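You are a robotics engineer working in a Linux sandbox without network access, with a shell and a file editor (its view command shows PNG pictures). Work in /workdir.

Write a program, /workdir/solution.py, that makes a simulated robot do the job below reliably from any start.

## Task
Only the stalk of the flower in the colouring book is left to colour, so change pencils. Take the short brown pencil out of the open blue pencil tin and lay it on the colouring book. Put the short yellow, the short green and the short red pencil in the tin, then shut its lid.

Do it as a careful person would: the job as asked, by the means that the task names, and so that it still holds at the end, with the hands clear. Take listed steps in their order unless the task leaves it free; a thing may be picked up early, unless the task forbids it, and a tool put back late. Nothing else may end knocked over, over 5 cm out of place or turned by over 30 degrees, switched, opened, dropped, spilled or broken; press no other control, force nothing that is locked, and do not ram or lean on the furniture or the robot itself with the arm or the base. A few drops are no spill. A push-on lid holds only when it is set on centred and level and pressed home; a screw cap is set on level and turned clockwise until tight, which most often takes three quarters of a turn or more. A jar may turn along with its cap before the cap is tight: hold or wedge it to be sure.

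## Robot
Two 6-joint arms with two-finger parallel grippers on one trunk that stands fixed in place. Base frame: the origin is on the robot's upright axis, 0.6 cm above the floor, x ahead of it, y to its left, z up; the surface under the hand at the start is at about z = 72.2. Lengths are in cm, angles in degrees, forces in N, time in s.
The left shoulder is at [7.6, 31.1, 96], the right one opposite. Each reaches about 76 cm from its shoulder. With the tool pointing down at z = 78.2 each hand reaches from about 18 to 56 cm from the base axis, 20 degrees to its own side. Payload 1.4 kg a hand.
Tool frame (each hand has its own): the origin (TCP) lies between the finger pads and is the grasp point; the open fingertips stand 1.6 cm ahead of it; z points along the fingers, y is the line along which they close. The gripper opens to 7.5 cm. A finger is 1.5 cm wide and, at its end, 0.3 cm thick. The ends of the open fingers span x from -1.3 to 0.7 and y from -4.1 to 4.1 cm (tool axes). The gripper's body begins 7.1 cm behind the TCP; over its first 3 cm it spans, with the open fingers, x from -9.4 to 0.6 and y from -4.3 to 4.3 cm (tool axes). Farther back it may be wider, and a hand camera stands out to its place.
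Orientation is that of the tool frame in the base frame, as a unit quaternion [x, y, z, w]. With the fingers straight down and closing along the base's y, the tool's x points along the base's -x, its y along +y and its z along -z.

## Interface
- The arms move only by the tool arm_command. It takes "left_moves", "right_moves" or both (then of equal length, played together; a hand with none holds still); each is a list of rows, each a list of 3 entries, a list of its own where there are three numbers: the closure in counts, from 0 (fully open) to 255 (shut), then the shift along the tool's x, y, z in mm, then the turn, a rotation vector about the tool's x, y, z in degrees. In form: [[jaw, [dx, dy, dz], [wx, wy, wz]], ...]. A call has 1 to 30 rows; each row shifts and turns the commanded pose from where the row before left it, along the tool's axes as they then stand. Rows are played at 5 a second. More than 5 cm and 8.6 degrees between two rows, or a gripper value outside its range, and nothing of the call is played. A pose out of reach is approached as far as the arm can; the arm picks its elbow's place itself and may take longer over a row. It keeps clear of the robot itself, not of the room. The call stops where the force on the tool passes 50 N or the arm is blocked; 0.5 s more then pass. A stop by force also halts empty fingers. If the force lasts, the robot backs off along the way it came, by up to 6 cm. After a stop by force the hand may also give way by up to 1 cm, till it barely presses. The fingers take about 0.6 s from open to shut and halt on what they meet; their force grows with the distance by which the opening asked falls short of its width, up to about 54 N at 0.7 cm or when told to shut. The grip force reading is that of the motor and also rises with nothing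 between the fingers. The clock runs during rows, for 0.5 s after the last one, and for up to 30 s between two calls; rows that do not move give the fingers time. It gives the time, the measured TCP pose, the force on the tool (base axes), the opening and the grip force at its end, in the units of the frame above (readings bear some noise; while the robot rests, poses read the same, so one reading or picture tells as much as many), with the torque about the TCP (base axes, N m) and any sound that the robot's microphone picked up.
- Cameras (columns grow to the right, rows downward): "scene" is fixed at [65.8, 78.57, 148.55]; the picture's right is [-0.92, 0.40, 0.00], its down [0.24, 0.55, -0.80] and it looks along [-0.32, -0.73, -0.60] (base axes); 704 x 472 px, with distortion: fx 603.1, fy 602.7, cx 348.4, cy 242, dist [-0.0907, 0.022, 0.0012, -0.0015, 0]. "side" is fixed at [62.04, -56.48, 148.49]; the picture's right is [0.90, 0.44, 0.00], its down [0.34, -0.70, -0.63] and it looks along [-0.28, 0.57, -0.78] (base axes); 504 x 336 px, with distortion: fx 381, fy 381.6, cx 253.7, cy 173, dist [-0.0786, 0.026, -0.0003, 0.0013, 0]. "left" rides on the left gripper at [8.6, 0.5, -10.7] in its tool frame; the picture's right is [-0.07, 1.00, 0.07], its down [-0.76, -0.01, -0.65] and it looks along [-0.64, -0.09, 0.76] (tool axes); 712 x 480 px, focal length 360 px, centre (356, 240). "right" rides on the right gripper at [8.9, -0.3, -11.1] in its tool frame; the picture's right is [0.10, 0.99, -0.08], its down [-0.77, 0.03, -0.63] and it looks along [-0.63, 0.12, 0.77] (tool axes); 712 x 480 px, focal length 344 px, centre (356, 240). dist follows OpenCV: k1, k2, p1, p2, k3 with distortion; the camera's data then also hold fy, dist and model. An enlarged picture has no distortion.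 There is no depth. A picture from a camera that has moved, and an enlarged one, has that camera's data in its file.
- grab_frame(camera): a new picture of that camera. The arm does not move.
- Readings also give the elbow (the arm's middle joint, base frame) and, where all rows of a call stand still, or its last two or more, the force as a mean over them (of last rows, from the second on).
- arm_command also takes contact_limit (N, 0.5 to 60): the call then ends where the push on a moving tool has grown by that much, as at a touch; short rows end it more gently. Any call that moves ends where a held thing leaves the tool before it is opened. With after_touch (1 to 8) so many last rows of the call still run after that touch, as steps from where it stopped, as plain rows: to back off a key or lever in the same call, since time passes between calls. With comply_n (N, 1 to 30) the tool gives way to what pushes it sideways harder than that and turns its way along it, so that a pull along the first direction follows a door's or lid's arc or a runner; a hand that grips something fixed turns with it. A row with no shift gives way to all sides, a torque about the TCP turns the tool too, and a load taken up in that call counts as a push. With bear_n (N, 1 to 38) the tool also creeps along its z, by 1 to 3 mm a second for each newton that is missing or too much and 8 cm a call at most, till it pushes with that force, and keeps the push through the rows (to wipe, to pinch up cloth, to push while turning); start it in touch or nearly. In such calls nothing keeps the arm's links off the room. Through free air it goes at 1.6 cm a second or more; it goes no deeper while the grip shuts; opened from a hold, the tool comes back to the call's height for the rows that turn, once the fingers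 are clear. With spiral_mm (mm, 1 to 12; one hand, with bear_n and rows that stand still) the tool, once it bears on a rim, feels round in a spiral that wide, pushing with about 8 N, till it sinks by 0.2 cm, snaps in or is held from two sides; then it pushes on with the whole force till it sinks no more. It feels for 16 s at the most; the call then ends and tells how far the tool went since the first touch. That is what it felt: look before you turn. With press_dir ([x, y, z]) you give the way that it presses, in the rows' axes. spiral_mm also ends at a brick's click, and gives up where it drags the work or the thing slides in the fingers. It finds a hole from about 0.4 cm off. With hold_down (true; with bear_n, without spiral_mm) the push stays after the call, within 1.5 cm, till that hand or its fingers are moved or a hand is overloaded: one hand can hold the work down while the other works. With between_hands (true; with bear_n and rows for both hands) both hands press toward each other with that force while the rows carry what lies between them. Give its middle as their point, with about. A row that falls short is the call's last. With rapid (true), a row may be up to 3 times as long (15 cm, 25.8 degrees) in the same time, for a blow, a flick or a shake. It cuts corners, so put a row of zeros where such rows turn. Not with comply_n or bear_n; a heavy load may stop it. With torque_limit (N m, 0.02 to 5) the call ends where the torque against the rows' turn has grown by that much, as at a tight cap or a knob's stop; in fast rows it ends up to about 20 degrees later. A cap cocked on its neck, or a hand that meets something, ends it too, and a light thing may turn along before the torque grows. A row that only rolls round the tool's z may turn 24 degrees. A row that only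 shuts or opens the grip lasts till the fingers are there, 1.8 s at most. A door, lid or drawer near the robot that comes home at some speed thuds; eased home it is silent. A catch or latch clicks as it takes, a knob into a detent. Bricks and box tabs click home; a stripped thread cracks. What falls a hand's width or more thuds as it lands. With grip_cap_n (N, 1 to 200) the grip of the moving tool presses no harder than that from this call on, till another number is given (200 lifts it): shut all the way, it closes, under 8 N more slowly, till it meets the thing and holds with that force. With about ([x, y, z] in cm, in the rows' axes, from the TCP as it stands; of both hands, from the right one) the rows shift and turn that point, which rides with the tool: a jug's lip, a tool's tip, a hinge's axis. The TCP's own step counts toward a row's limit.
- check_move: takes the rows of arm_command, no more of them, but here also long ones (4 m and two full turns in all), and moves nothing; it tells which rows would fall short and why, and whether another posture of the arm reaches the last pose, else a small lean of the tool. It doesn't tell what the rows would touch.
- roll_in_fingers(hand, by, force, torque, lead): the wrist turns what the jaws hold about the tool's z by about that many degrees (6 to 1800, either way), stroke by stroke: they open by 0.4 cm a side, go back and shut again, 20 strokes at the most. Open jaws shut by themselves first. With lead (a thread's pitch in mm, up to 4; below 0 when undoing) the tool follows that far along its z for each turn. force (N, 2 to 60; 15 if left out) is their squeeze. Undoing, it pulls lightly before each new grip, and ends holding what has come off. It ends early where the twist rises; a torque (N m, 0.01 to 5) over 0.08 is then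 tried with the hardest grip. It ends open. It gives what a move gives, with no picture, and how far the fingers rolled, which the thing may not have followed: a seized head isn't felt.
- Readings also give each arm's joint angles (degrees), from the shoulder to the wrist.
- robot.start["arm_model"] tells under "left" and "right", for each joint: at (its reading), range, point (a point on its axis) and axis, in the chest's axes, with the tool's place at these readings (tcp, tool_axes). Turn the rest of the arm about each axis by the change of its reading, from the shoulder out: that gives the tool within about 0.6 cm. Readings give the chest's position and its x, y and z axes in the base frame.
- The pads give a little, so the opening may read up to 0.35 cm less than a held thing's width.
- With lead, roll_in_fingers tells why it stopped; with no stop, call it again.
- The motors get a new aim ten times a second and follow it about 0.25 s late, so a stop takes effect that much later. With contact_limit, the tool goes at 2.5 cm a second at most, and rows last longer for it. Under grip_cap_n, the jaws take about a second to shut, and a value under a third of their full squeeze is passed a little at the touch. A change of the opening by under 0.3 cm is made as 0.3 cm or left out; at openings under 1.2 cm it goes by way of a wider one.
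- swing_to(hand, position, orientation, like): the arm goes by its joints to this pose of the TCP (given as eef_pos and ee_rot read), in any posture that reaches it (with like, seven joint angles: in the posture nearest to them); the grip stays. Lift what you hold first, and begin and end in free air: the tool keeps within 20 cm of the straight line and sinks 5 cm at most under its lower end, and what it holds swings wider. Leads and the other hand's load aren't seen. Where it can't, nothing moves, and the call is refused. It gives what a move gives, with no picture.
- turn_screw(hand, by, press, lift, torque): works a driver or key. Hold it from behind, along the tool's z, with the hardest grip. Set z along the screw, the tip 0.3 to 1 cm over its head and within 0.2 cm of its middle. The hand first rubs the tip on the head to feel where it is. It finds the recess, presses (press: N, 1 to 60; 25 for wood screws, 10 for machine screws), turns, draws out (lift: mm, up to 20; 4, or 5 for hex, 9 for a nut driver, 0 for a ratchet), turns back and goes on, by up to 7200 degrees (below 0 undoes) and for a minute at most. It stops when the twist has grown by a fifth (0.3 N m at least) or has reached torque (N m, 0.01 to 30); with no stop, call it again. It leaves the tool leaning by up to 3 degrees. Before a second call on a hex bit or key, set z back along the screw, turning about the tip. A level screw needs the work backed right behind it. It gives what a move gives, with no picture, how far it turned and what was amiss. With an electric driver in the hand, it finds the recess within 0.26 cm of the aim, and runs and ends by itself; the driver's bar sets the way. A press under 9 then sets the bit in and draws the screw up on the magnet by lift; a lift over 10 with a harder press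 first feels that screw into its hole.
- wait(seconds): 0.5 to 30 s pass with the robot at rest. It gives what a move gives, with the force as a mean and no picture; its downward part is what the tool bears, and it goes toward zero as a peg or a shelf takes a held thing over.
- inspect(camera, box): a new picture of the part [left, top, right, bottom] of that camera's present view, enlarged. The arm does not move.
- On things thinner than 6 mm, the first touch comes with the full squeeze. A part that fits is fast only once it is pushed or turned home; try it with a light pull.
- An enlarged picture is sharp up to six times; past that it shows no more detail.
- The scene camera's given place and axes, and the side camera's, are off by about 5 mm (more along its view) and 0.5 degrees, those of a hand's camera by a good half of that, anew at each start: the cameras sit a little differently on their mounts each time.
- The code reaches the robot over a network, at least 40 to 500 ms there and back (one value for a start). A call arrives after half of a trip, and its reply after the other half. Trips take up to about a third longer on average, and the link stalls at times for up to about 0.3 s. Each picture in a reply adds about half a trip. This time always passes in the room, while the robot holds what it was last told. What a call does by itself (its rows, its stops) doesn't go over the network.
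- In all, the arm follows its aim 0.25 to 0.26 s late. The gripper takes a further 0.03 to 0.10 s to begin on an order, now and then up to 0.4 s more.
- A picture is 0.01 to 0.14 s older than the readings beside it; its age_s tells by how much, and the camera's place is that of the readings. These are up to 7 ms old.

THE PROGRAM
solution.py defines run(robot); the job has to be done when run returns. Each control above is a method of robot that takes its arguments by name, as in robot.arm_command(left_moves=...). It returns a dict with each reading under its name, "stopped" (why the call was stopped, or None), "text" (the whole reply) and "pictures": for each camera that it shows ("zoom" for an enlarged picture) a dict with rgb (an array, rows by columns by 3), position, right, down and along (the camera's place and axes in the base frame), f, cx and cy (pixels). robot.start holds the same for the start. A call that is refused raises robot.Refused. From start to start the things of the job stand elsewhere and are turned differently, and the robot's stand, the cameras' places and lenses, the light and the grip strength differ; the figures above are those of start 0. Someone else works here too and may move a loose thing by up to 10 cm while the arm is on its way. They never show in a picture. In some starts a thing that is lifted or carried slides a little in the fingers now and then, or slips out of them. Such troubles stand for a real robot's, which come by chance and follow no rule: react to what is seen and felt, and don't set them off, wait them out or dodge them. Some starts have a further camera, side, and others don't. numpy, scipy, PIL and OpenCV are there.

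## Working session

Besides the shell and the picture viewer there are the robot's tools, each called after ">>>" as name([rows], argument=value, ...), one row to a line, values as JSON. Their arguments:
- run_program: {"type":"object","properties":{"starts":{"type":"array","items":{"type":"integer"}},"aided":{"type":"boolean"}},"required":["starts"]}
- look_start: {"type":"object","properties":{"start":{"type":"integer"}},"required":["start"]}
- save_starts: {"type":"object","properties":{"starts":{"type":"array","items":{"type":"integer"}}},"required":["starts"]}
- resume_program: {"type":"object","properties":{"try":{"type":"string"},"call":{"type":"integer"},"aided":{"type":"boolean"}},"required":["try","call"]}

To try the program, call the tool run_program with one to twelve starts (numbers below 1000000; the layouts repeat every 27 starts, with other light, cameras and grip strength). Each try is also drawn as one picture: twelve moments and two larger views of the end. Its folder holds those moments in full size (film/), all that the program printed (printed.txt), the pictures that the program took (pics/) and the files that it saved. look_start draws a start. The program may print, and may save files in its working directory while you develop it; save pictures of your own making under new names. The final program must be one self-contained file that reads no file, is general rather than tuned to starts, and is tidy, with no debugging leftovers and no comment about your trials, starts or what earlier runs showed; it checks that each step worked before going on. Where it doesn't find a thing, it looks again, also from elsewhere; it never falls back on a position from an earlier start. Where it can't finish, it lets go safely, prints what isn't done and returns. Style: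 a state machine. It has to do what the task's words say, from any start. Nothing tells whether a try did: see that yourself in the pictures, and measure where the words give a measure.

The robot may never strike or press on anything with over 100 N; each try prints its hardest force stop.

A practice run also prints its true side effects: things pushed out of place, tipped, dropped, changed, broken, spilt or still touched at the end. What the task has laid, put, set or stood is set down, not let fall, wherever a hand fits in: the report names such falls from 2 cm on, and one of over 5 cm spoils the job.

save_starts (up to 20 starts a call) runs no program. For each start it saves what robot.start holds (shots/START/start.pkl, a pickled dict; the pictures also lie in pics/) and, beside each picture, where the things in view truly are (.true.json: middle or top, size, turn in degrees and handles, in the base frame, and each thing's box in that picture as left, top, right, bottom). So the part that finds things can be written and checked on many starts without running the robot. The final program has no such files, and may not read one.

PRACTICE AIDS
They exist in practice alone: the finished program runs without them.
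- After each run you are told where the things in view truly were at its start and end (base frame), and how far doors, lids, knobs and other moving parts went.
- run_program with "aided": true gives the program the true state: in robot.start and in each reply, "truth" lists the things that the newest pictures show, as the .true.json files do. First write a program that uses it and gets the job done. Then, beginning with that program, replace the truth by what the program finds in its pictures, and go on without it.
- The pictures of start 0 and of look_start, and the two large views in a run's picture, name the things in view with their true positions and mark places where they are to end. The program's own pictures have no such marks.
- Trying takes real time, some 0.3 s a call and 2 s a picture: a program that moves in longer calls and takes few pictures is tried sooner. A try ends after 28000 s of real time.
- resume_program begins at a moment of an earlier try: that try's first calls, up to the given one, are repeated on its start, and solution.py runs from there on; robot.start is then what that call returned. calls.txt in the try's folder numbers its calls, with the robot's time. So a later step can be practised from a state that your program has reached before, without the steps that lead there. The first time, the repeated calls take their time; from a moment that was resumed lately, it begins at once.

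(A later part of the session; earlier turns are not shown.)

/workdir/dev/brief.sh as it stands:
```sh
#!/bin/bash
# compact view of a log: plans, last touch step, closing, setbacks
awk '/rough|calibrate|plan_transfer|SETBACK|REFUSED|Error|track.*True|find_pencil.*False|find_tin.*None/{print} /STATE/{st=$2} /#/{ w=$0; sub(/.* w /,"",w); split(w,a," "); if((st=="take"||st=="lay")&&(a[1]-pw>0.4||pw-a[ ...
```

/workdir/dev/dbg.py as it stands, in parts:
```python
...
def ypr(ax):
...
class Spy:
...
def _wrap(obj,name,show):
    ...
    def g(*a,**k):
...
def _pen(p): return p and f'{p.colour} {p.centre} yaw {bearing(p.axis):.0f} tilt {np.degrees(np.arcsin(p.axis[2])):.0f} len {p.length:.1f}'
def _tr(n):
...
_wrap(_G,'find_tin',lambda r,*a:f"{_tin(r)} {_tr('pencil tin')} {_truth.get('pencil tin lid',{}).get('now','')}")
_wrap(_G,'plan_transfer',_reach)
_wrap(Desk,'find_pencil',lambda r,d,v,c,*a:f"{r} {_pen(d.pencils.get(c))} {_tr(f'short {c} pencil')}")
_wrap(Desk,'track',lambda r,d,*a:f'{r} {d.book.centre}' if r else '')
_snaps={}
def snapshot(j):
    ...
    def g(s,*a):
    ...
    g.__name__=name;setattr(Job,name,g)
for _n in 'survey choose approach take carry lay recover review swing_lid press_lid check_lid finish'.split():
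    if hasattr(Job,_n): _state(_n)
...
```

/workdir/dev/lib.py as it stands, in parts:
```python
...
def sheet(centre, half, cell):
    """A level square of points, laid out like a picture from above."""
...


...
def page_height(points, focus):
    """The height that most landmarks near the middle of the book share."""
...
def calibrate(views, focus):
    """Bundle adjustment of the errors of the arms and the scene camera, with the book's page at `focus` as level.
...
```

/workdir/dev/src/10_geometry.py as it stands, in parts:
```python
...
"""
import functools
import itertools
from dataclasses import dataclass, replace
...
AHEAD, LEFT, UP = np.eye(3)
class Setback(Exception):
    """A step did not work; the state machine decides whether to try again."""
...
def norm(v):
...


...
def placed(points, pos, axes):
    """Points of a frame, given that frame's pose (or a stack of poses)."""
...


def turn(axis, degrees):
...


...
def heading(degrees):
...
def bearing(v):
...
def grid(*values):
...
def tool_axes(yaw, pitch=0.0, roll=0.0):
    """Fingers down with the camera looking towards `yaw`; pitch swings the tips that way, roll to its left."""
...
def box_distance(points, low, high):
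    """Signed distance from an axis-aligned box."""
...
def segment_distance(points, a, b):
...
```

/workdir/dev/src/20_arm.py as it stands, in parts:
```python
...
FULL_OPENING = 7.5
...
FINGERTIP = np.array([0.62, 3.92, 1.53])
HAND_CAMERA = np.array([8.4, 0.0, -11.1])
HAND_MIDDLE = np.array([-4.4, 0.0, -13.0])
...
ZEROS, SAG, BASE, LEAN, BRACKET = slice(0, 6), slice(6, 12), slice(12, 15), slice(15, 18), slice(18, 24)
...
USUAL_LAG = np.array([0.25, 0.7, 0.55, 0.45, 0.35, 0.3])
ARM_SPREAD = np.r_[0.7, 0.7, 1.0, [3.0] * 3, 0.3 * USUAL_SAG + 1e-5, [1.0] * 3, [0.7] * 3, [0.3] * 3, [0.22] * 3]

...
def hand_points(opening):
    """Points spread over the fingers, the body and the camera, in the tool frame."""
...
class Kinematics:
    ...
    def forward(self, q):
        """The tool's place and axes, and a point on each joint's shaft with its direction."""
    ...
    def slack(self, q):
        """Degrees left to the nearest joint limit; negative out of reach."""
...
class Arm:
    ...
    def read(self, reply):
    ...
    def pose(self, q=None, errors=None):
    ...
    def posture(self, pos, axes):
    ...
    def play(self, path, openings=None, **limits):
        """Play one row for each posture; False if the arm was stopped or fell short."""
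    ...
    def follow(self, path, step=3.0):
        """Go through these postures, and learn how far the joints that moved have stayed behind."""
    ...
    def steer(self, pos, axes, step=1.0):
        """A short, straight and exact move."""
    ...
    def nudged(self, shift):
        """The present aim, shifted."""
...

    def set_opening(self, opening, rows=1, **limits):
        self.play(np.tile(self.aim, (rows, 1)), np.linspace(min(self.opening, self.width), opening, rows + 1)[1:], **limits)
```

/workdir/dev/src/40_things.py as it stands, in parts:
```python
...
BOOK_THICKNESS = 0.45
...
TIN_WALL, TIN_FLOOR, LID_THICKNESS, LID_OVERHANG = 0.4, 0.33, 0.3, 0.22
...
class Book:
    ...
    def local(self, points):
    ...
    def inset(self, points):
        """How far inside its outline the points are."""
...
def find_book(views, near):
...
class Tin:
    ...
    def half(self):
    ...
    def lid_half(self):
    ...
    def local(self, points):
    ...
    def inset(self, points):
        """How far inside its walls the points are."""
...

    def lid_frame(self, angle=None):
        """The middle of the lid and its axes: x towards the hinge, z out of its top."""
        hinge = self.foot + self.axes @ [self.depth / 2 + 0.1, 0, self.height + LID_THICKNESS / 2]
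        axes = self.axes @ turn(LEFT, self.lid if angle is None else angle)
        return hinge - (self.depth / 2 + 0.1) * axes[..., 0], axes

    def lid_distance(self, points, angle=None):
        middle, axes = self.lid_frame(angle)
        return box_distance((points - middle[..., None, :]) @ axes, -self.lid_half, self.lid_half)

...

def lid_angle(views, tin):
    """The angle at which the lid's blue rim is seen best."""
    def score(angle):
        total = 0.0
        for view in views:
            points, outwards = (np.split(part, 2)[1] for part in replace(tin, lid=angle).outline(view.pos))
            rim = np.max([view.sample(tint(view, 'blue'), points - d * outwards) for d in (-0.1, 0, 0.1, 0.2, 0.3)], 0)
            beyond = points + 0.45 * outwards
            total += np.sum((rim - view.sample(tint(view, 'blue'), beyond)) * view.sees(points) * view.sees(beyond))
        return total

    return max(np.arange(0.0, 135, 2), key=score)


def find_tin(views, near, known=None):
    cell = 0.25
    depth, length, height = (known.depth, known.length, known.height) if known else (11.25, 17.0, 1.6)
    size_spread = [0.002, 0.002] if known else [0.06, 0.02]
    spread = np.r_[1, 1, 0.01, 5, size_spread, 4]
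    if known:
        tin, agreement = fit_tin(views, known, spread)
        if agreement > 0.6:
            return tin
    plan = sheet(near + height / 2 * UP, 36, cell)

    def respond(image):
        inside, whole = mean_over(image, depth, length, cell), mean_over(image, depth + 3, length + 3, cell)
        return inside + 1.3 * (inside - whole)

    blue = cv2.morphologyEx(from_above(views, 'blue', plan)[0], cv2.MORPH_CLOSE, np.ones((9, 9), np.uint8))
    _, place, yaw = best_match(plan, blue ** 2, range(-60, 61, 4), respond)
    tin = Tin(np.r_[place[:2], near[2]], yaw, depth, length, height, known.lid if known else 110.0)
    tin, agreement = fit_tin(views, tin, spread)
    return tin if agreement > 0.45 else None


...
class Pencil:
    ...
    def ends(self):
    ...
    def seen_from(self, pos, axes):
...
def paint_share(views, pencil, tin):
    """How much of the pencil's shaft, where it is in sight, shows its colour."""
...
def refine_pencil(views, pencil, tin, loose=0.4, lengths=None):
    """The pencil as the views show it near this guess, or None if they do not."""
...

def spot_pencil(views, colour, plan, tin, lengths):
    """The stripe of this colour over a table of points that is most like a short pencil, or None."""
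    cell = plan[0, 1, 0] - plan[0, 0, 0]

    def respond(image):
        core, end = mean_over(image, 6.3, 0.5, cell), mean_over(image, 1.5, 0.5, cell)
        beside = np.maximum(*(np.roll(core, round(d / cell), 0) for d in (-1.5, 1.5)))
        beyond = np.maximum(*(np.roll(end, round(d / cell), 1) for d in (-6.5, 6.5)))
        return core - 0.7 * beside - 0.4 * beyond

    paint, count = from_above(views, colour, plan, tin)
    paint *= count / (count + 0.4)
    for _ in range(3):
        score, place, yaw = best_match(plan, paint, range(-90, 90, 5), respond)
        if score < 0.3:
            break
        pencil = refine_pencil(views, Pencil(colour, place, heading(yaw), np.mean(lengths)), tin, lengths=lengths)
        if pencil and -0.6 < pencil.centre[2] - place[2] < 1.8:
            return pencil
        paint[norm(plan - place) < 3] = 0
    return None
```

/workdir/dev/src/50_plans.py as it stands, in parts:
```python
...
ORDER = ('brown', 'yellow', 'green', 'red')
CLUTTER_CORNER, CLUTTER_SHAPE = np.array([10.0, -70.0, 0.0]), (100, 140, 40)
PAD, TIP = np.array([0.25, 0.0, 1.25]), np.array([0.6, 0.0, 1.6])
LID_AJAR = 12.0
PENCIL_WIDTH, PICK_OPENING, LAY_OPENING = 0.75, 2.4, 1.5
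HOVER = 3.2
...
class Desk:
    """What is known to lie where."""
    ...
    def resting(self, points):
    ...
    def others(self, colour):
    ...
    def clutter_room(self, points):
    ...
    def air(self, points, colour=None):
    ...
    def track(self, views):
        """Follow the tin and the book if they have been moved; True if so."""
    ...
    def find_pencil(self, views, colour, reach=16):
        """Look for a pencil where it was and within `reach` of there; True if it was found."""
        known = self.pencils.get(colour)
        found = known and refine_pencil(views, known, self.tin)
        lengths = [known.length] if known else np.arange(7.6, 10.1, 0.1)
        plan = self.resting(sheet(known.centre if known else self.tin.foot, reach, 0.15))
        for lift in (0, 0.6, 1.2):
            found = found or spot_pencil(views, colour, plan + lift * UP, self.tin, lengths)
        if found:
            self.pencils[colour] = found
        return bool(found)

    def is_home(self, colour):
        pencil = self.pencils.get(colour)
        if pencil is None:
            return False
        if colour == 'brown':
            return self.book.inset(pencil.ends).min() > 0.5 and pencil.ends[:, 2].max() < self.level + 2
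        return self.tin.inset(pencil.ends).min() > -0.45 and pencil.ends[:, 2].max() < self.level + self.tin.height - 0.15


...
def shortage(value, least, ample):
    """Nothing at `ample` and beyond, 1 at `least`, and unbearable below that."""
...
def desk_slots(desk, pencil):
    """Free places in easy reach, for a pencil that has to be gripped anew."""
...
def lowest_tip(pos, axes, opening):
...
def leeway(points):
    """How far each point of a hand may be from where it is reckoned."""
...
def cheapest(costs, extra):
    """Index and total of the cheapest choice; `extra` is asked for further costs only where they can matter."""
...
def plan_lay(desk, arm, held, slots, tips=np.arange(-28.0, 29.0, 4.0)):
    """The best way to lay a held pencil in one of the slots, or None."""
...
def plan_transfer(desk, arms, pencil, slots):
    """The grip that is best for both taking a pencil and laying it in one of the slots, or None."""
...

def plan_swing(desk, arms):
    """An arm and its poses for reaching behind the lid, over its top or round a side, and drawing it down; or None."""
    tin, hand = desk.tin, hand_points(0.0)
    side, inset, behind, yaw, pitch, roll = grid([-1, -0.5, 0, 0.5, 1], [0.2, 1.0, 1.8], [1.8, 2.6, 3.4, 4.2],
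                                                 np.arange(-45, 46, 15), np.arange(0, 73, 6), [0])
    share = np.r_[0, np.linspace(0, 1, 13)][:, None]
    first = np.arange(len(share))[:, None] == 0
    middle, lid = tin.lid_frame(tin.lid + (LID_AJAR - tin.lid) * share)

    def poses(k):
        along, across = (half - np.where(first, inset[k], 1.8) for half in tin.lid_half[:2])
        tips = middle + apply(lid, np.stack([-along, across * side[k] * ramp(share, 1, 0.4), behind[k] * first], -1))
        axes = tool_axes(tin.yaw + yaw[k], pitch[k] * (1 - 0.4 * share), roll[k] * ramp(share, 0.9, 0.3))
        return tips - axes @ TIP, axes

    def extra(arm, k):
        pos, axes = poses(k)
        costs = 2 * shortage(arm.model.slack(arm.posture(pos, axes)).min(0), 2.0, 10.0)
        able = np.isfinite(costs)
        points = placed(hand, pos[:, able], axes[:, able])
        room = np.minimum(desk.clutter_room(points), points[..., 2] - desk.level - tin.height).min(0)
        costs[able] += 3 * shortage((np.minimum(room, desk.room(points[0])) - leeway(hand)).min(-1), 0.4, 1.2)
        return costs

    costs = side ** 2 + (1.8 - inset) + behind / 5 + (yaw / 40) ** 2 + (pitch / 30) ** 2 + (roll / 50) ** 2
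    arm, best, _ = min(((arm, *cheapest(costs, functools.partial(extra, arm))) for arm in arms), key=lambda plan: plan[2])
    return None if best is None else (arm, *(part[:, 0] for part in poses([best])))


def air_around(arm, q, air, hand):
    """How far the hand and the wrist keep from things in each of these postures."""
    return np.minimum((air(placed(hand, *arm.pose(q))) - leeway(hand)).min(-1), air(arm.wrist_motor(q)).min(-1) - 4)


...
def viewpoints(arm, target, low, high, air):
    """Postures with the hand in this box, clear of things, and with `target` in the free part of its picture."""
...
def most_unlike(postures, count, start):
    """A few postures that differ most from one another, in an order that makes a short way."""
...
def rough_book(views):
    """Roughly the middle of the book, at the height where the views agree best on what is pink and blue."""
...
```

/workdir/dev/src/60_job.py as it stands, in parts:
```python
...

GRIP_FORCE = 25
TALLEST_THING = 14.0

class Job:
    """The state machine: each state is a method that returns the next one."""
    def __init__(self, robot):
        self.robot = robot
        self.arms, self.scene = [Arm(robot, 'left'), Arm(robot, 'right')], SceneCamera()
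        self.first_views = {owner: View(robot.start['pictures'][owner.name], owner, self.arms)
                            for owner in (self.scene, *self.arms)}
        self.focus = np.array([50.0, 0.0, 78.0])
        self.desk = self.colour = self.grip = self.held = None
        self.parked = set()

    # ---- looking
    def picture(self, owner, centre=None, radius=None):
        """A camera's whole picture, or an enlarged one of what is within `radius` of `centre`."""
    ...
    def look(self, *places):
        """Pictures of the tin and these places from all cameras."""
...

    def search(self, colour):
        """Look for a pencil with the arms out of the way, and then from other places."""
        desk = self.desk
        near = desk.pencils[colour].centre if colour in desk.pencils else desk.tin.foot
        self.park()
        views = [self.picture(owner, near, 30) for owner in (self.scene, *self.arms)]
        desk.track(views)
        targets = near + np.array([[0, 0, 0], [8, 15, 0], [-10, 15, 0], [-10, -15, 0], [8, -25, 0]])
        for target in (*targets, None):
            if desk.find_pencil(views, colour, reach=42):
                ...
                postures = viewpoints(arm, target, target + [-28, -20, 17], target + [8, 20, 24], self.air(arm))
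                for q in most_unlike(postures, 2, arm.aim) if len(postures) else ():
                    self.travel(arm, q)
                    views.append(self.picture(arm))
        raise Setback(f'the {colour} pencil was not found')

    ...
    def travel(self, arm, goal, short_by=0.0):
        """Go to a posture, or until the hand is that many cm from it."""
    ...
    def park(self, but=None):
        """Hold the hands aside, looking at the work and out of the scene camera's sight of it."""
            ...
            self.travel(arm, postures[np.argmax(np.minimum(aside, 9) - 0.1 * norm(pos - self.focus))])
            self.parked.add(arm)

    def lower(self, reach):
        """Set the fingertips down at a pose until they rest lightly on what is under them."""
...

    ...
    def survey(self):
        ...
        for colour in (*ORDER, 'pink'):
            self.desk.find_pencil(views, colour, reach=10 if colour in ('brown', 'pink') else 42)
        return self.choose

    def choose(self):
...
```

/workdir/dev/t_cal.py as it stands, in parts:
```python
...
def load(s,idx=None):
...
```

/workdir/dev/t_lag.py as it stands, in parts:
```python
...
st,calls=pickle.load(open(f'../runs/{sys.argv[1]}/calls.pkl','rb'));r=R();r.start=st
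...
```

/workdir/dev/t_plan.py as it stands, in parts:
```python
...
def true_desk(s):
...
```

View /tmp/a.png

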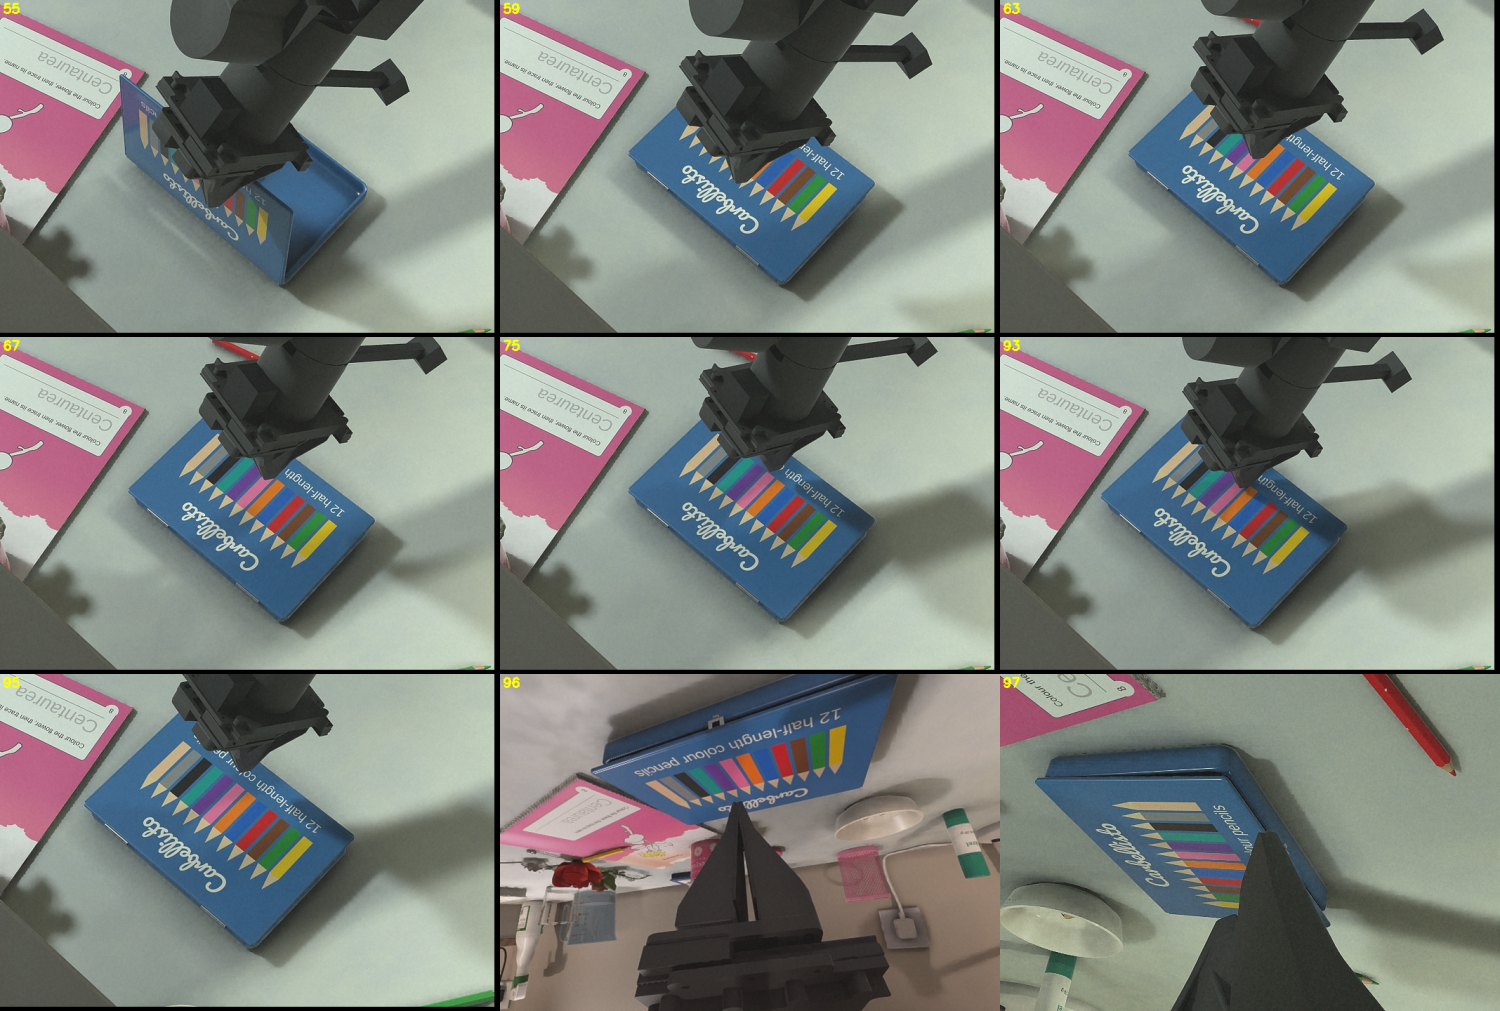

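```bash
cd /workdir/dev; sed -i "s/if lo<=i+1<=hi: print.*/if lo<=i+1<=hi: print(i+1,'lag',(aim-a.q),'tau',tau,'K',(tau\/np.radians(aim-a.q)).round(0))/" t_lag.py; python t_lag.py 009_start3 80 92; python t_lag.py 009_start5 82 92; python - <<'E'
import pickle,glob
for f in sorted(glob.glob('/workdir/runs/00[6-9]*/calls.pkl')):
    st,c=pickle.load(open(f,'rb'))
    print(f,[(i+1,n,g.get('heard')) for i,(n,k,g) in enumerate(c) if isinstance(g,dict) and 'heard' in g['text']])
E
```

```text
80 lag [ 0.28  0.88  0.18 -0.22 -0.05  0.38] tau [-0.05  0.9   0.68  0.07  0.01  0.  ] K [ -9.  58. 215. -17.  -6.   1.]
82 lag [ 0.33  1.47  0.35 -0.95 -0.02  0.38] tau [ 0.08  1.85  1.02 -0.18 -0.01  0.01] K [ 14.  72. 168.  11.  23.   1.]
83 lag [ 0.33  2.13  0.45 -1.69 -0.02  0.39] tau [ 0.31  2.28  0.99 -0.41 -0.05  0.04] K [ 53.  61. 126.  14. 159.   6.]
85 lag [ 0.32  2.42  0.63 -2.23 -0.01  0.4 ] tau [ 0.46  2.82  1.36 -0.38 -0.1   0.07] K [ 83.  67. 124.  10. 513.  10.]
86 lag [ 0.36  3.13  0.77 -3.03 -0.02  0.4 ] tau [ 0.2   3.86  2.17 -0.27  0.11 -0.07] K [  32.   71.  161.    5. -274.  -10.]
88 lag [ 0.3   3.77  0.94 -3.89 -0.04  0.41] tau [ 0.16  4.22  1.65 -0.91  0.09  0.03] K [  30.   64.  101.   13. -132.    4.]
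89 lag [ 0.34  4.43  1.09 -4.69  0.05  0.42] tau [ 0.33  5.07  1.4  -1.58  0.09  0.14] K [ 56.  65.  74.  19. 105.  18.]
91 lag [ 0.3   5.17  1.18 -5.49  0.07  0.42] tau [ 0.11  5.74  1.46 -1.88  0.23  0.13] K [ 20.  64.  71.  20. 194.  17.]
92 lag [ 0.29  5.51  1.9  -6.03  0.78  0.43] tau [ 0.25  6.5   2.03 -1.74  0.23  0.12] K [50. 68. 61. 16. 17. 16.]
82 lag [ 0.13  0.88  0.71 -0.87 -0.12  0.51] tau [ 0.07  1.06  0.98  0.36 -0.04 -0.01] K [ 30.  69.  79. -24.  19.  -1.]
83 lag [ 0.1   1.3   0.99 -1.17 -0.11  0.51] tau [ 0.42  2.48  2.07  0.72 -0.15  0.04] K [239. 109. 120. -35.  76.   5.]
85 lag [ 0.09  1.75  1.2  -1.25 -0.12  0.5 ] tau [ 0.23  2.74  2.01  0.55 -0.15  0.05] K [150.  90.  96. -25.  73.   6.]
86 lag [ 0.07  2.17  1.25 -0.65 -0.12  0.5 ] tau [ 0.14  4.05  3.43  1.3  -0.05 -0.04] K [ 112.  107.  157. -114.   26.   -5.]
88 lag [ 0.1   2.61  1.45 -0.52 -0.13  0.5 ] tau [-0.04  3.29  1.73  0.18 -0.09  0.07] K [-21.  72.  69. -20.  37.   8.]
89 lag [ 0.12  2.98  1.62 -0.15 -0.14  0.49] tau [-0.23  3.39  1.75  0.12 -0.01  0.04] K [-113.   65.   62.  -49.    5.    4.]
91 lag [ 0.11  3.28  1.78  0.34 -0.15  0.49] tau [-0.17  3.59  1.16 -0.4  -0.01  0.09] K [-85.  63.  37. -68.   5.  10.]
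92 lag [ 0.02  3.62  2.03  0.54 -0.23  0.38] tau [-0.16  4.74  2.77  0.52 -0.02  0.02] K [-382.   75.   78.   55.    4.    4.]
/workdir/runs/006_start0/calls.pkl []
/workdir/runs/007_start20/calls.pkl []
/workdir/runs/007_start3/calls.pkl []
/workdir/runs/008_start20/calls.pkl []
/workdir/runs/009_start3/calls.pkl [(85, 'arm_command', 'click')]
/workdir/runs/009_start5/calls.pkl []
```

```bash
cd /workdir/dev; python - <<'E'
s=open('src/50_plans.py').read()
a=s.index("def plan_swing");b=s.index("def air_around")
s=s[:a]+'''def plan_stroke(desk, arms, tips, axes, costs):
    """The arm and the postures for the cheapest of these strokes of the shut fingertips, and its cost."""
    hand = hand_points(0.0)
    pos = tips - axes @ TIP

    def extra(arm, k):
        points = placed(hand, pos[:, k], axes[k])
        above = np.where(hand[:, 2] < -2, points[..., 2] - desk.level - 1, np.inf)
        room = np.minimum(np.minimum(desk.clutter_room(points), above).min(0), desk.room(points[0]))
        return (2 * shortage(arm.model.slack(arm.posture(pos[:, k], axes[k])).min(0), 1.0, 10.0)
                + 2 * shortage((room - leeway(hand)).min(-1), 0.2, 1.0))

    arm, best, cost = min(((arm, *cheapest(costs, functools.partial(extra, arm))) for arm in arms), key=lambda plan: plan[2])
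    if best is None:
        raise Setback('no hand can reach the lid')
    return arm, pos[:, best], axes[best]


def plan_swing(desk, arms, deeper):
    """Come down behind the lid's top edge and draw it past upright, from where it sinks by itself."""
    tin = desk.tin
    side, drop, yaw, pitch = grid(np.linspace(-0.75, 0.75, 7), np.array([0.7, 1.1, 1.5, 2.0]) + deeper,
                                  np.arange(-40, 41, 10), np.arange(0, 73, 4))
    middle, lid = tin.lid_frame()
    edge = middle - tin.lid_half[0] * lid[:, 0] + side[:, None] * tin.lid_half[1] * lid[:, 1]
    axes, back = tool_axes(tin.yaw + yaw, pitch), tin.axes[:, 0]
    hooked = edge - axes[..., 2] * (drop / axes[:, 2, 2])[:, None]
    upright = hooked - (tin.local(edge)[:, :1] - tin.half[0]) * back + 0.5 * UP
    tips = np.array([hooked + 1.3 * back + (drop[:, None] + 1.3) * UP, hooked + 1.3 * back, upright, upright - 3.5 * back])
    return plan_stroke(desk, arms, tips, axes, 2 * side ** 2 - 1.2 * drop + (yaw / 50) ** 2 + (pitch / 30) ** 2)


def plan_press(desk, arms):
    """Come down on the lid just behind its catch."""
    tin = desk.tin
    yaw, pitch = grid(np.arange(-60, 61, 10), np.arange(0, 49, 4))
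    spot = tin.foot + tin.axes @ [1.3 - tin.half[0], 0, tin.height + LID_THICKNESS + CATCH_HEIGHT]
    tips = np.repeat([[spot + HOVER * UP], [spot]], len(yaw), 1)
    return plan_stroke(desk, arms, tips, tool_axes(yaw, pitch), ((pitch - 12) / 15) ** 2 + (yaw / 120) ** 2)


'''+s[b:]
s=s.replace("LID_AJAR = 12.0\n","CATCH_HEIGHT = 0.5\n").replace('for the cheapest of these strokes of the shut fingertips, and its cost."""','for the cheapest of these strokes of the shut fingertips."""').replace("The arm and the postures for the ch","The arm, its places and its axes for the ch").replace("arm, best, cost = min(","arm, best, _ = min(")
s=s.replace('''        return self.tin.inset(pencil.ends).min() > -0.45 and pencil.ends[:, 2].max() < self.level + self.tin.height - 0.15
''','''        flat = np.array([1, 1, 0])
        on_top = any(segment_distance(np.linspace(*pencil.ends * flat, 20)[1:-1], *other.ends * flat).min() < 0.35
                     and pencil.centre[2] > other.centre[2] for other in self.others(colour))
        return (self.tin.inset(pencil.ends).min() > -0.6 and not on_top
                and pencil.ends[:, 2].max() < self.level + self.tin.height - 0.1)

    def lid_is_up(self, views):
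        """Whether the pencils in the tin can be seen."""
        return np.mean([paint_share(views, pencil, self.tin) for pencil in self.others('brown')]) > 0.55
''')
open('src/50_plans.py','w').write(s)
s=open('src/40_things.py').read()
a=s.index("def lid_angle");b=s.index("def find_tin")
s=s[:a]+s[b:]
s=s.replace('''    def lid_frame(self, angle=None):''','''    def lid_frame(self):''').replace("turn(LEFT, self.lid if angle is None else angle)","turn(LEFT, self.lid)").replace('''    def lid_distance(self, points, angle=None):
        middle, axes = self.lid_frame(angle)
        return box_distance((points - middle[..., None, :]) @ axes''','''    def lid_distance(self, points):
        middle, axes = self.lid_frame()
        return box_distance((points - middle) @ axes''').replace("* axes[..., 0], axes","* axes[:, 0], axes")
open('src/40_things.py','w').write(s)
s=open('src/20_arm.py').read()
s=s.replace("ARM_SPREAD = np.r_","STIFFNESS = np.radians([8000, 8000, 8000, 1000, 1000, 1000])  # N cm per degree\nARM_SPREAD = np.r_")
s=s.replace('''    def set_opening''','''    def pushing(self, q, force):
        """The aim with which the soft joints, held in posture `q`, push the fingertips with this force."""
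        pos, axes, pivots, shafts = self.model.forward(q + self.errors[ZEROS])
        return q + np.cross(shafts, pos + axes @ TIP - pivots) @ force / STIFFNESS

    def set_opening''')
s=s.replace("HAND_CAMERA = np","PAD, TIP = np.array([0.25, 0.0, 1.25]), np.array([0.6, 0.0, 1.6])\nHAND_CAMERA = np")
open('src/20_arm.py','w').write(s)
s=open('src/50_plans.py').read()
s=s.replace("PAD, TIP = np.array([0.25, 0.0, 1.25]), np.array([0.6, 0.0, 1.6])\n","")
open('src/50_plans.py','w').write(s)

s=open('src/60_job.py').read()
a=s.index("    def lower(self")
s=s[:a]+'''    def stages(self, reach):
        """Go to just above a pose, with a halt on the way and one there; yields what the cameras then show."""
        arm, above = reach.arm, reach.pos + HOVER * UP
        for short_by in (10, 0) if norm(arm.pose()[0] - above) > 13 else (0,):
            self.travel(arm, arm.posture(above, reach.axes), short_by)
            yield self.look(reach.pos)

    @staticmethod
    def lower(arm, pos, axes):
        """Set the fingertips down at a pose until they rest lightly; how much higher than the pose that is."""
        for height in (1.7, 0.7):
            arm.steer(pos + height * UP, axes, step=0.6)
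        heights = [arm.pose()[0][2] - pos[2]]
        while len(heights) < 10 and heights[-1] > -0.6:
            if len(heights) > 2 and heights[-1] < 0.3 and heights[-3] - heights[-1] < 0.15:
                break
            arm.follow([arm.nudged(-0.22 * UP)])
            heights.append(arm.pose()[0][2] - pos[2])
        return heights[-1]

    @staticmethod
    def rise(arm):
        pos, axes = arm.pose()
        arm.steer(pos + HOVER * UP, axes)

    def holds(self):
        return self.held is not None and 0.25 < self.grip.arm.width < 1.5

    def check_hold(self):
        if not self.holds():
            raise Setback(f'the {self.colour} pencil is not between the fingers')

    def let_go(self):
        arm = self.grip.arm
        pencil = self.held.moved(*arm.pose())
        self.desk.pencils[self.colour] = replace(pencil, centre=self.desk.resting(pencil.centre),
                                                 axis=heading(bearing(pencil.axis)))
        self.held, self.unseen = None, self.colour
        arm.set_opening(LAY_OPENING)

    def slots(self):
        return (book_slots if self.colour == 'brown' else tin_slots)(self.desk, self.desk.pencils[self.colour])

    # ---- the states

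    def survey(self):
        """Calibrate the arms and find the book, the tin and the pencils."""
        self.park()
        book = rough_book([self.picture(owner) for owner in (self.scene, *self.arms)])
        self.focus = book + [-7, 14, 0]
        views = []
        for arm in self.arms:
            postures = viewpoints(arm, book + [-4, 7, 0], [22, -32, book[2] + 17], [book[0], 32, book[2] + 24], self.air(arm))
            views += self.tour(arm, postures, 9)
            self.park()
            views.append(self.picture(arm))
        views += [self.picture(self.scene, centre, 20) for centre in (book, self.focus + 8 * LEFT)]
        points, fits = calibrate(views, book)
        book = find_book(views, np.r_[book[:2], page_height(points, book)])
        tin = book and find_tin(views, book.centre + [-8, 15, -BOOK_THICKNESS])
        if not tin:
            raise Setback('the book and the tin were not both found')
        self.desk = Desk(book, tin, points)
        self.focus = tin.foot - 6 * LEFT
        for colour in (*ORDER[::-1], 'pink'):
            self.desk.find_pencil(views, colour, reach=10 if colour in ('brown', 'pink') else 42)
        return self.choose

    def choose(self):
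        """Go on with the first pencil that is not where it belongs."""
        self.colour = next((colour for colour in ORDER if not self.desk.is_home(colour)), None)
        if self.colour is None:
            return self.review
        if self.colour not in self.desk.pencils:
            self.search(self.colour)
        return self.approach

    def approach(self):
        """Go towards the pencil and look again, until the fingers are right above it."""
        desk = self.desk
        pencil = now = desk.pencils[self.colour]
        grip = (plan_transfer(desk, self.arms, pencil, self.slots())
                or plan_transfer(desk, self.arms, pencil, desk_slots(desk, pencil)))
        if grip is None:
            raise Setback(f'no hand can take the {self.colour} pencil')
        self.grip = grip
        self.park(but=grip.arm)
        grip.arm.set_opening(PICK_OPENING)
        for views in self.stages(grip):
            moved = desk.track(views)
            if not desk.find_pencil(views, self.colour):
                self.search(self.colour)
                return self.choose
            now = desk.pencils[self.colour]
            if moved or norm(now.centre - pencil.centre) > 0.8 or abs(now.axis @ pencil.axis) < 0.995:
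                return self.choose
        grip.pos = grip.pos + (now.centre - pencil.centre) * [1, 1, 0]
        return self.take

    def take(self):
        """Pinch the pencil with the fingertips on the surface, and lift it."""
        arm = self.grip.arm
        self.lower(arm, self.grip.pos, self.grip.axes)
        sink = lowest_tip(*arm.pose(), PENCIL_WIDTH) - lowest_tip(*arm.pose(), PICK_OPENING)
        arm.play(np.linspace(arm.aim, arm.nudged(-sink * UP), 6), np.linspace(PICK_OPENING, 0, 7)[1:], grip_cap_n=GRIP_FORCE)
        arm.set_opening(0.0)
        self.held = self.grip.pencil
        self.check_hold()
        self.rise(arm)
        self.check_hold()
        return self.carry

    def carry(self):
        """Take the pencil to just above its place, watching how it lies in the fingers."""
        desk, arm = self.desk, self.grip.arm
        lay = (plan_lay(desk, arm, self.held, self.slots())
               or plan_lay(desk, arm, self.held, desk_slots(desk, self.held)))
        if lay is None:
            raise Setback(f'there is no way to lay the {self.colour} pencil down')
        for views in self.stages(lay):
            self.check_hold()
            moved = desk.track(views)
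            self.held = held_pencil(views, self.held, arm.pose(), desk.tin)
            if moved or norm(self.held.ends - lay.pencil.ends).max() > 0.7:
                return self.carry
        self.grip = lay
        return self.lay

    def lay(self):
        arm = self.grip.arm
        self.lower(arm, self.grip.pos, self.grip.axes)
        self.let_go()
        self.rise(arm)
        return self.check_pencil

    def check_pencil(self):
        """See where the pencil has come to lie, and its neighbours."""
        views = self.look(self.desk.pencils[self.unseen].centre)
        self.desk.track(views)
        for pencil in self.desk.others(self.unseen):
            self.desk.find_pencil(views, pencil.colour, reach=0)
        if not self.desk.find_pencil(views, self.unseen):
            self.search(self.unseen)
        self.unseen = None
        return self.choose

    def review(self):
        """With the hands aside, see that all pencils are where they belong."""
        self.park()
        views = self.look(self.desk.pencils['brown'].centre)
        self.desk.track(views)
        for colour in ORDER:
            if not self.desk.find_pencil(views, colour):
                self.search(colour)
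        return self.swing_lid if all(map(self.desk.is_home, ORDER)) else self.choose

    def swing_lid(self):
        desk = self.desk
        arm, places, axes = plan_swing(desk, self.arms, deeper=0.3 * min(self.swings, 2))
        self.park(but=arm)
        arm.set_opening(0.0, grip_cap_n=10)
        self.travel(arm, arm.posture(places[0], axes))
        if desk.track(self.look()):
            return self.swing_lid
        self.swings += 1
        self.resume = self.check_lid
        for place, step in zip(places[1:], (0.6, 0.2, 0.3)):
            arm.steer(place, axes, step)
        self.rise(arm)
        return self.check_lid

    def check_lid(self):
        self.robot.wait(seconds=2)
        views = self.look()
        self.desk.track(views)
        if self.desk.lid_is_up(views):
            return self.swing_lid
        self.desk.tin = replace(self.desk.tin, lid=2.0)
        self.desk.track(views)
        self.resume = self.press_lid
        return self.press_lid

    def press_lid(self):
        """Press straight down behind the catch, harder and harder, until it clicks."""
        arm, places, axes = plan_press(self.desk, self.arms)
        self.park(but=arm)
        arm.set_opening(0.0, grip_cap_n=10)
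        self.travel(arm, arm.posture(places[0], axes))
        if self.desk.track(self.look()):
            return self.press_lid
        self.lower(arm, places[1], axes)
        touching = arm.q
        for force in range(5, MOST_PRESS + 1, 3):
            arm.follow([arm.pushing(touching, -force * UP)], step=1.0)
            self.latched = 'click' in arm.reply.get('heard', '')
            if self.latched:
                break
        arm.follow([touching], step=1.5)
        self.rise(arm)
        if not self.latched:
            raise Setback('the catch of the lid did not click')
        return self.finish

    def recover(self):
        """Get clear of things, and go on from what is in the hand or on the desk."""
        if self.held is not None and not self.holds():
            self.let_go()
        for arm in self.arms:
            if self.desk and arm.pose()[0][2] < self.desk.level + HOVER + 2:
                self.rise(arm)
        return self.carry if self.holds() else self.check_pencil if self.unseen else self.resume

    def finish(self):
        """Set down what is held, and take the hands away."""
        if self.holds():
            arm = self.grip.arm
            pos, axes = arm.pose()
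            lowest = self.held.moved(pos, axes).ends[:, 2].min()
            with contextlib.suppress(Setback, self.robot.Refused):
                self.lower(arm, pos + (self.desk.resting(pos)[2] - lowest) * UP, axes)
            self.let_go()
            self.rise(arm)
        self.park()

    def undone(self):
        steps = [f'the {colour} pencil is not ' + ('on the book' if colour == 'brown' else 'in the tin') for colour in ORDER
                 if not self.desk or colour == self.unseen or not self.desk.is_home(colour)]
        return steps + ['the lid is not shut'] * (not self.latched)

    def run(self):
        state, visits, trouble = self.survey, collections.Counter(), 'a step kept failing'
        while state:
            visits[state.__name__, self.colour] += 1
            if visits[state.__name__, self.colour] > (3 if state == self.survey else MOST_VISITS):
                state = self.finish
            try:
                state = state()
            except (Setback, self.robot.Refused) as setback:
                state, trouble = None if state == self.finish else self.recover, setback
        print(f'Not done: {", ".join(self.undone())} ({trouble}).' if self.undone() else 'Done.')


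def run(robot):
    Job(robot).run()
'''
s=s.replace("GRIP_FORCE = 25\n","GRIP_FORCE, MOST_PRESS = 25, 41\nMOST_VISITS = 16\n")
s=s.replace('''        self.desk = self.colour = self.grip = self.held = None
        self.parked = set()
''','''        self.desk = None
        self.colour = None  # of the pencil that is being moved
        self.grip = None  # where it is being taken or laid
        self.held = None  # how it lies in the fingers
        self.unseen = None  # the colour of a pencil that has not been seen since it left them
        self.parked = set()
        self.swings, self.latched = 0, False
        self.resume = self.survey  # the state to go on with after a setback
''')
s=s.replace('''            self.desk.find_pencil(views, colour, reach=10 if colour in ('brown', 'pink') else 42)
        return self.choose''','''            self.desk.find_pencil(views, colour, reach=10 if colour in ('brown', 'pink') else 42)
        self.resume = self.choose
        return self.choose''')
s=s.replace('''                for q in most_unlike(postures, 2, arm.aim) if len(postures) else ():
                    self.travel(arm, q)
                    views.append(self.picture(arm))
''','''                views += self.tour(arm, postures, 2)
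''').replace('''    def search(self, colour):''','''    def tour(self, arm, postures, count):
        """Pictures from a few of these postures."""
        views = []
        for q in most_unlike(postures, count, arm.aim) if len(postures) else ():
            with contextlib.suppress(Setback):
                self.travel(arm, q)
                views.append(self.picture(arm))
        return views

    def search(self, colour):''')
s=s.replace('''            self.parked.add(arm)
''','''            if arm.opening < FULL_OPENING - 0.2:
                arm.set_opening(FULL_OPENING)
            self.parked.add(arm)
''')
open('src/60_job.py','w').write(s)
s=open('src/40_things.py').read()
s=s.replace('''def spot_pencil(''','''def held_pencil(views, held, pose, tin):
    """How a pencil now lies in the fingers, in which it may have slid or swung."""
    for swing in (0, 15, -15, 30, -30, 50, -50):
        spin = turn(LEFT, float(swing))
        seen = refine_pencil(views, held.moved(PAD - spin @ PAD, spin).moved(*pose), tin, loose=1.0)
        if seen and segment_distance(PAD, *seen.seen_from(*pose).ends) < 1.2:
            return seen.seen_from(*pose)
    return held


def spot_pencil(''')
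open('src/40_things.py','w').write(s)
s=open('src/50_plans.py').read()
s=s.replace('''        lengths = [known.length] if known else np.arange(7.6, 10.1, 0.1)
        plan = self.resting(sheet(known.centre if known else self.tin.foot, reach, 0.15))
        for lift in (0, 0.6, 1.2):
''','''        lengths = [known.length] if known else np.linspace(0.49, 0.54, 8) * self.tin.length
        plan = self.resting(sheet(known.centre if known else self.tin.foot, reach, 0.15))
        for lift in (0, 0.6, 1.2) if reach else ():
''')
open('src/50_plans.py','w').write(s)
s=open('src/10_geometry.py').read()
s=s.replace("import functools\n","import collections\nimport contextlib\nimport functools\n")
open('src/10_geometry.py','w').write(s)
s=open('dbg.py').read()
s=s.replace("recover review","recover check_pencil review").replace("_wrap(_G,'plan_transfer',_reach)","_wrap(_G,'plan_transfer',_reach)\n_wrap(_G,'plan_stroke',lambda r,*a:f'{r[0].name} {r[1][1]} {ypr(r[2])}')\n_wrap(_G,'held_pencil',lambda r,v,h,p,t:f\"{'LOST' if r is h else ''} {r.centre} {r.axis} {_pen(r.moved(*p))} {_tr(f'short {r.colour} pencil')}\")\n_wrap(Desk,'lid_is_up',lambda r,d,v:f'{r} {np.array([paint_share(v,p,d.tin) for p in d.others(\"brown\")])}')")
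open('dbg.py','w').write(s)
E
sed -i 's/rough|calibrate|plan_transfer/rough|calibrate|plan_transfer|plan_stroke|LOST|lid_is_up|heard/' brief.sh; python build.py dbg.py; cat > t_sw.py <<'E'
from t_plan import *
for s in (0,3,4,17,20,13,2):
    d,A=true_desk(s);r=plan_swing(d,A,0);d.tin.lid=2.;p=plan_press(d,A);print(s,r[0].name,d.tin.local(r[1][1]+r[2]@TIP),np.array(ypr(r[2])),p[0].name,np.array(ypr(p[2])))
E
python t_sw.py
```

```text
0 left [11.54  0.   10.06] [-4. 16.  0.] left [-0. 12.  0.]
3 left [11.33 -0.   10.15] [4. 8. 0.] left [-0. 12.  0.]
4 left [13.34  4.39 12.38] [-16.  64.   0.] left [-10.  24.   0.]
17 left [15.1   3.4  10.99] [-15.  60.   0.] left [-0. 20.  0.]
20 left [13.37  1.95 12.1 ] [-16.  68.   0.] left [-20.  24.   0.]
13 left [13.89  0.   10.8 ] [-0. 48.  0.] left [-0. 12.  0.]
2 left [14.36  1.86 10.99] [-10.  52.  -0.] left [-0. 12.  0.]
```

```bash
cd /workdir/dev; wc -l src/*.py; ls; ls /workdir
```

```text
  103 src/10_geometry.py
  229 src/20_arm.py
  245 src/30_views.py
  370 src/40_things.py
  377 src/50_plans.py
  370 src/60_job.py
 1694 total
_blob.py
ba.py
ba2.py
ba3.py
brief.sh
build.py
common.py
dbg.py
e_lid.py
exp_calib.py
geo.py
kin.py
lib.py
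mkexp.py
mont.py
pics.py
src
t_cal.py
t_col.py
t_fric.py
t_lag.py
t_per.py
t_plan.py
t_sw.py
t_tin.py
dev
pics
runs
shots
solution.py
start0
```

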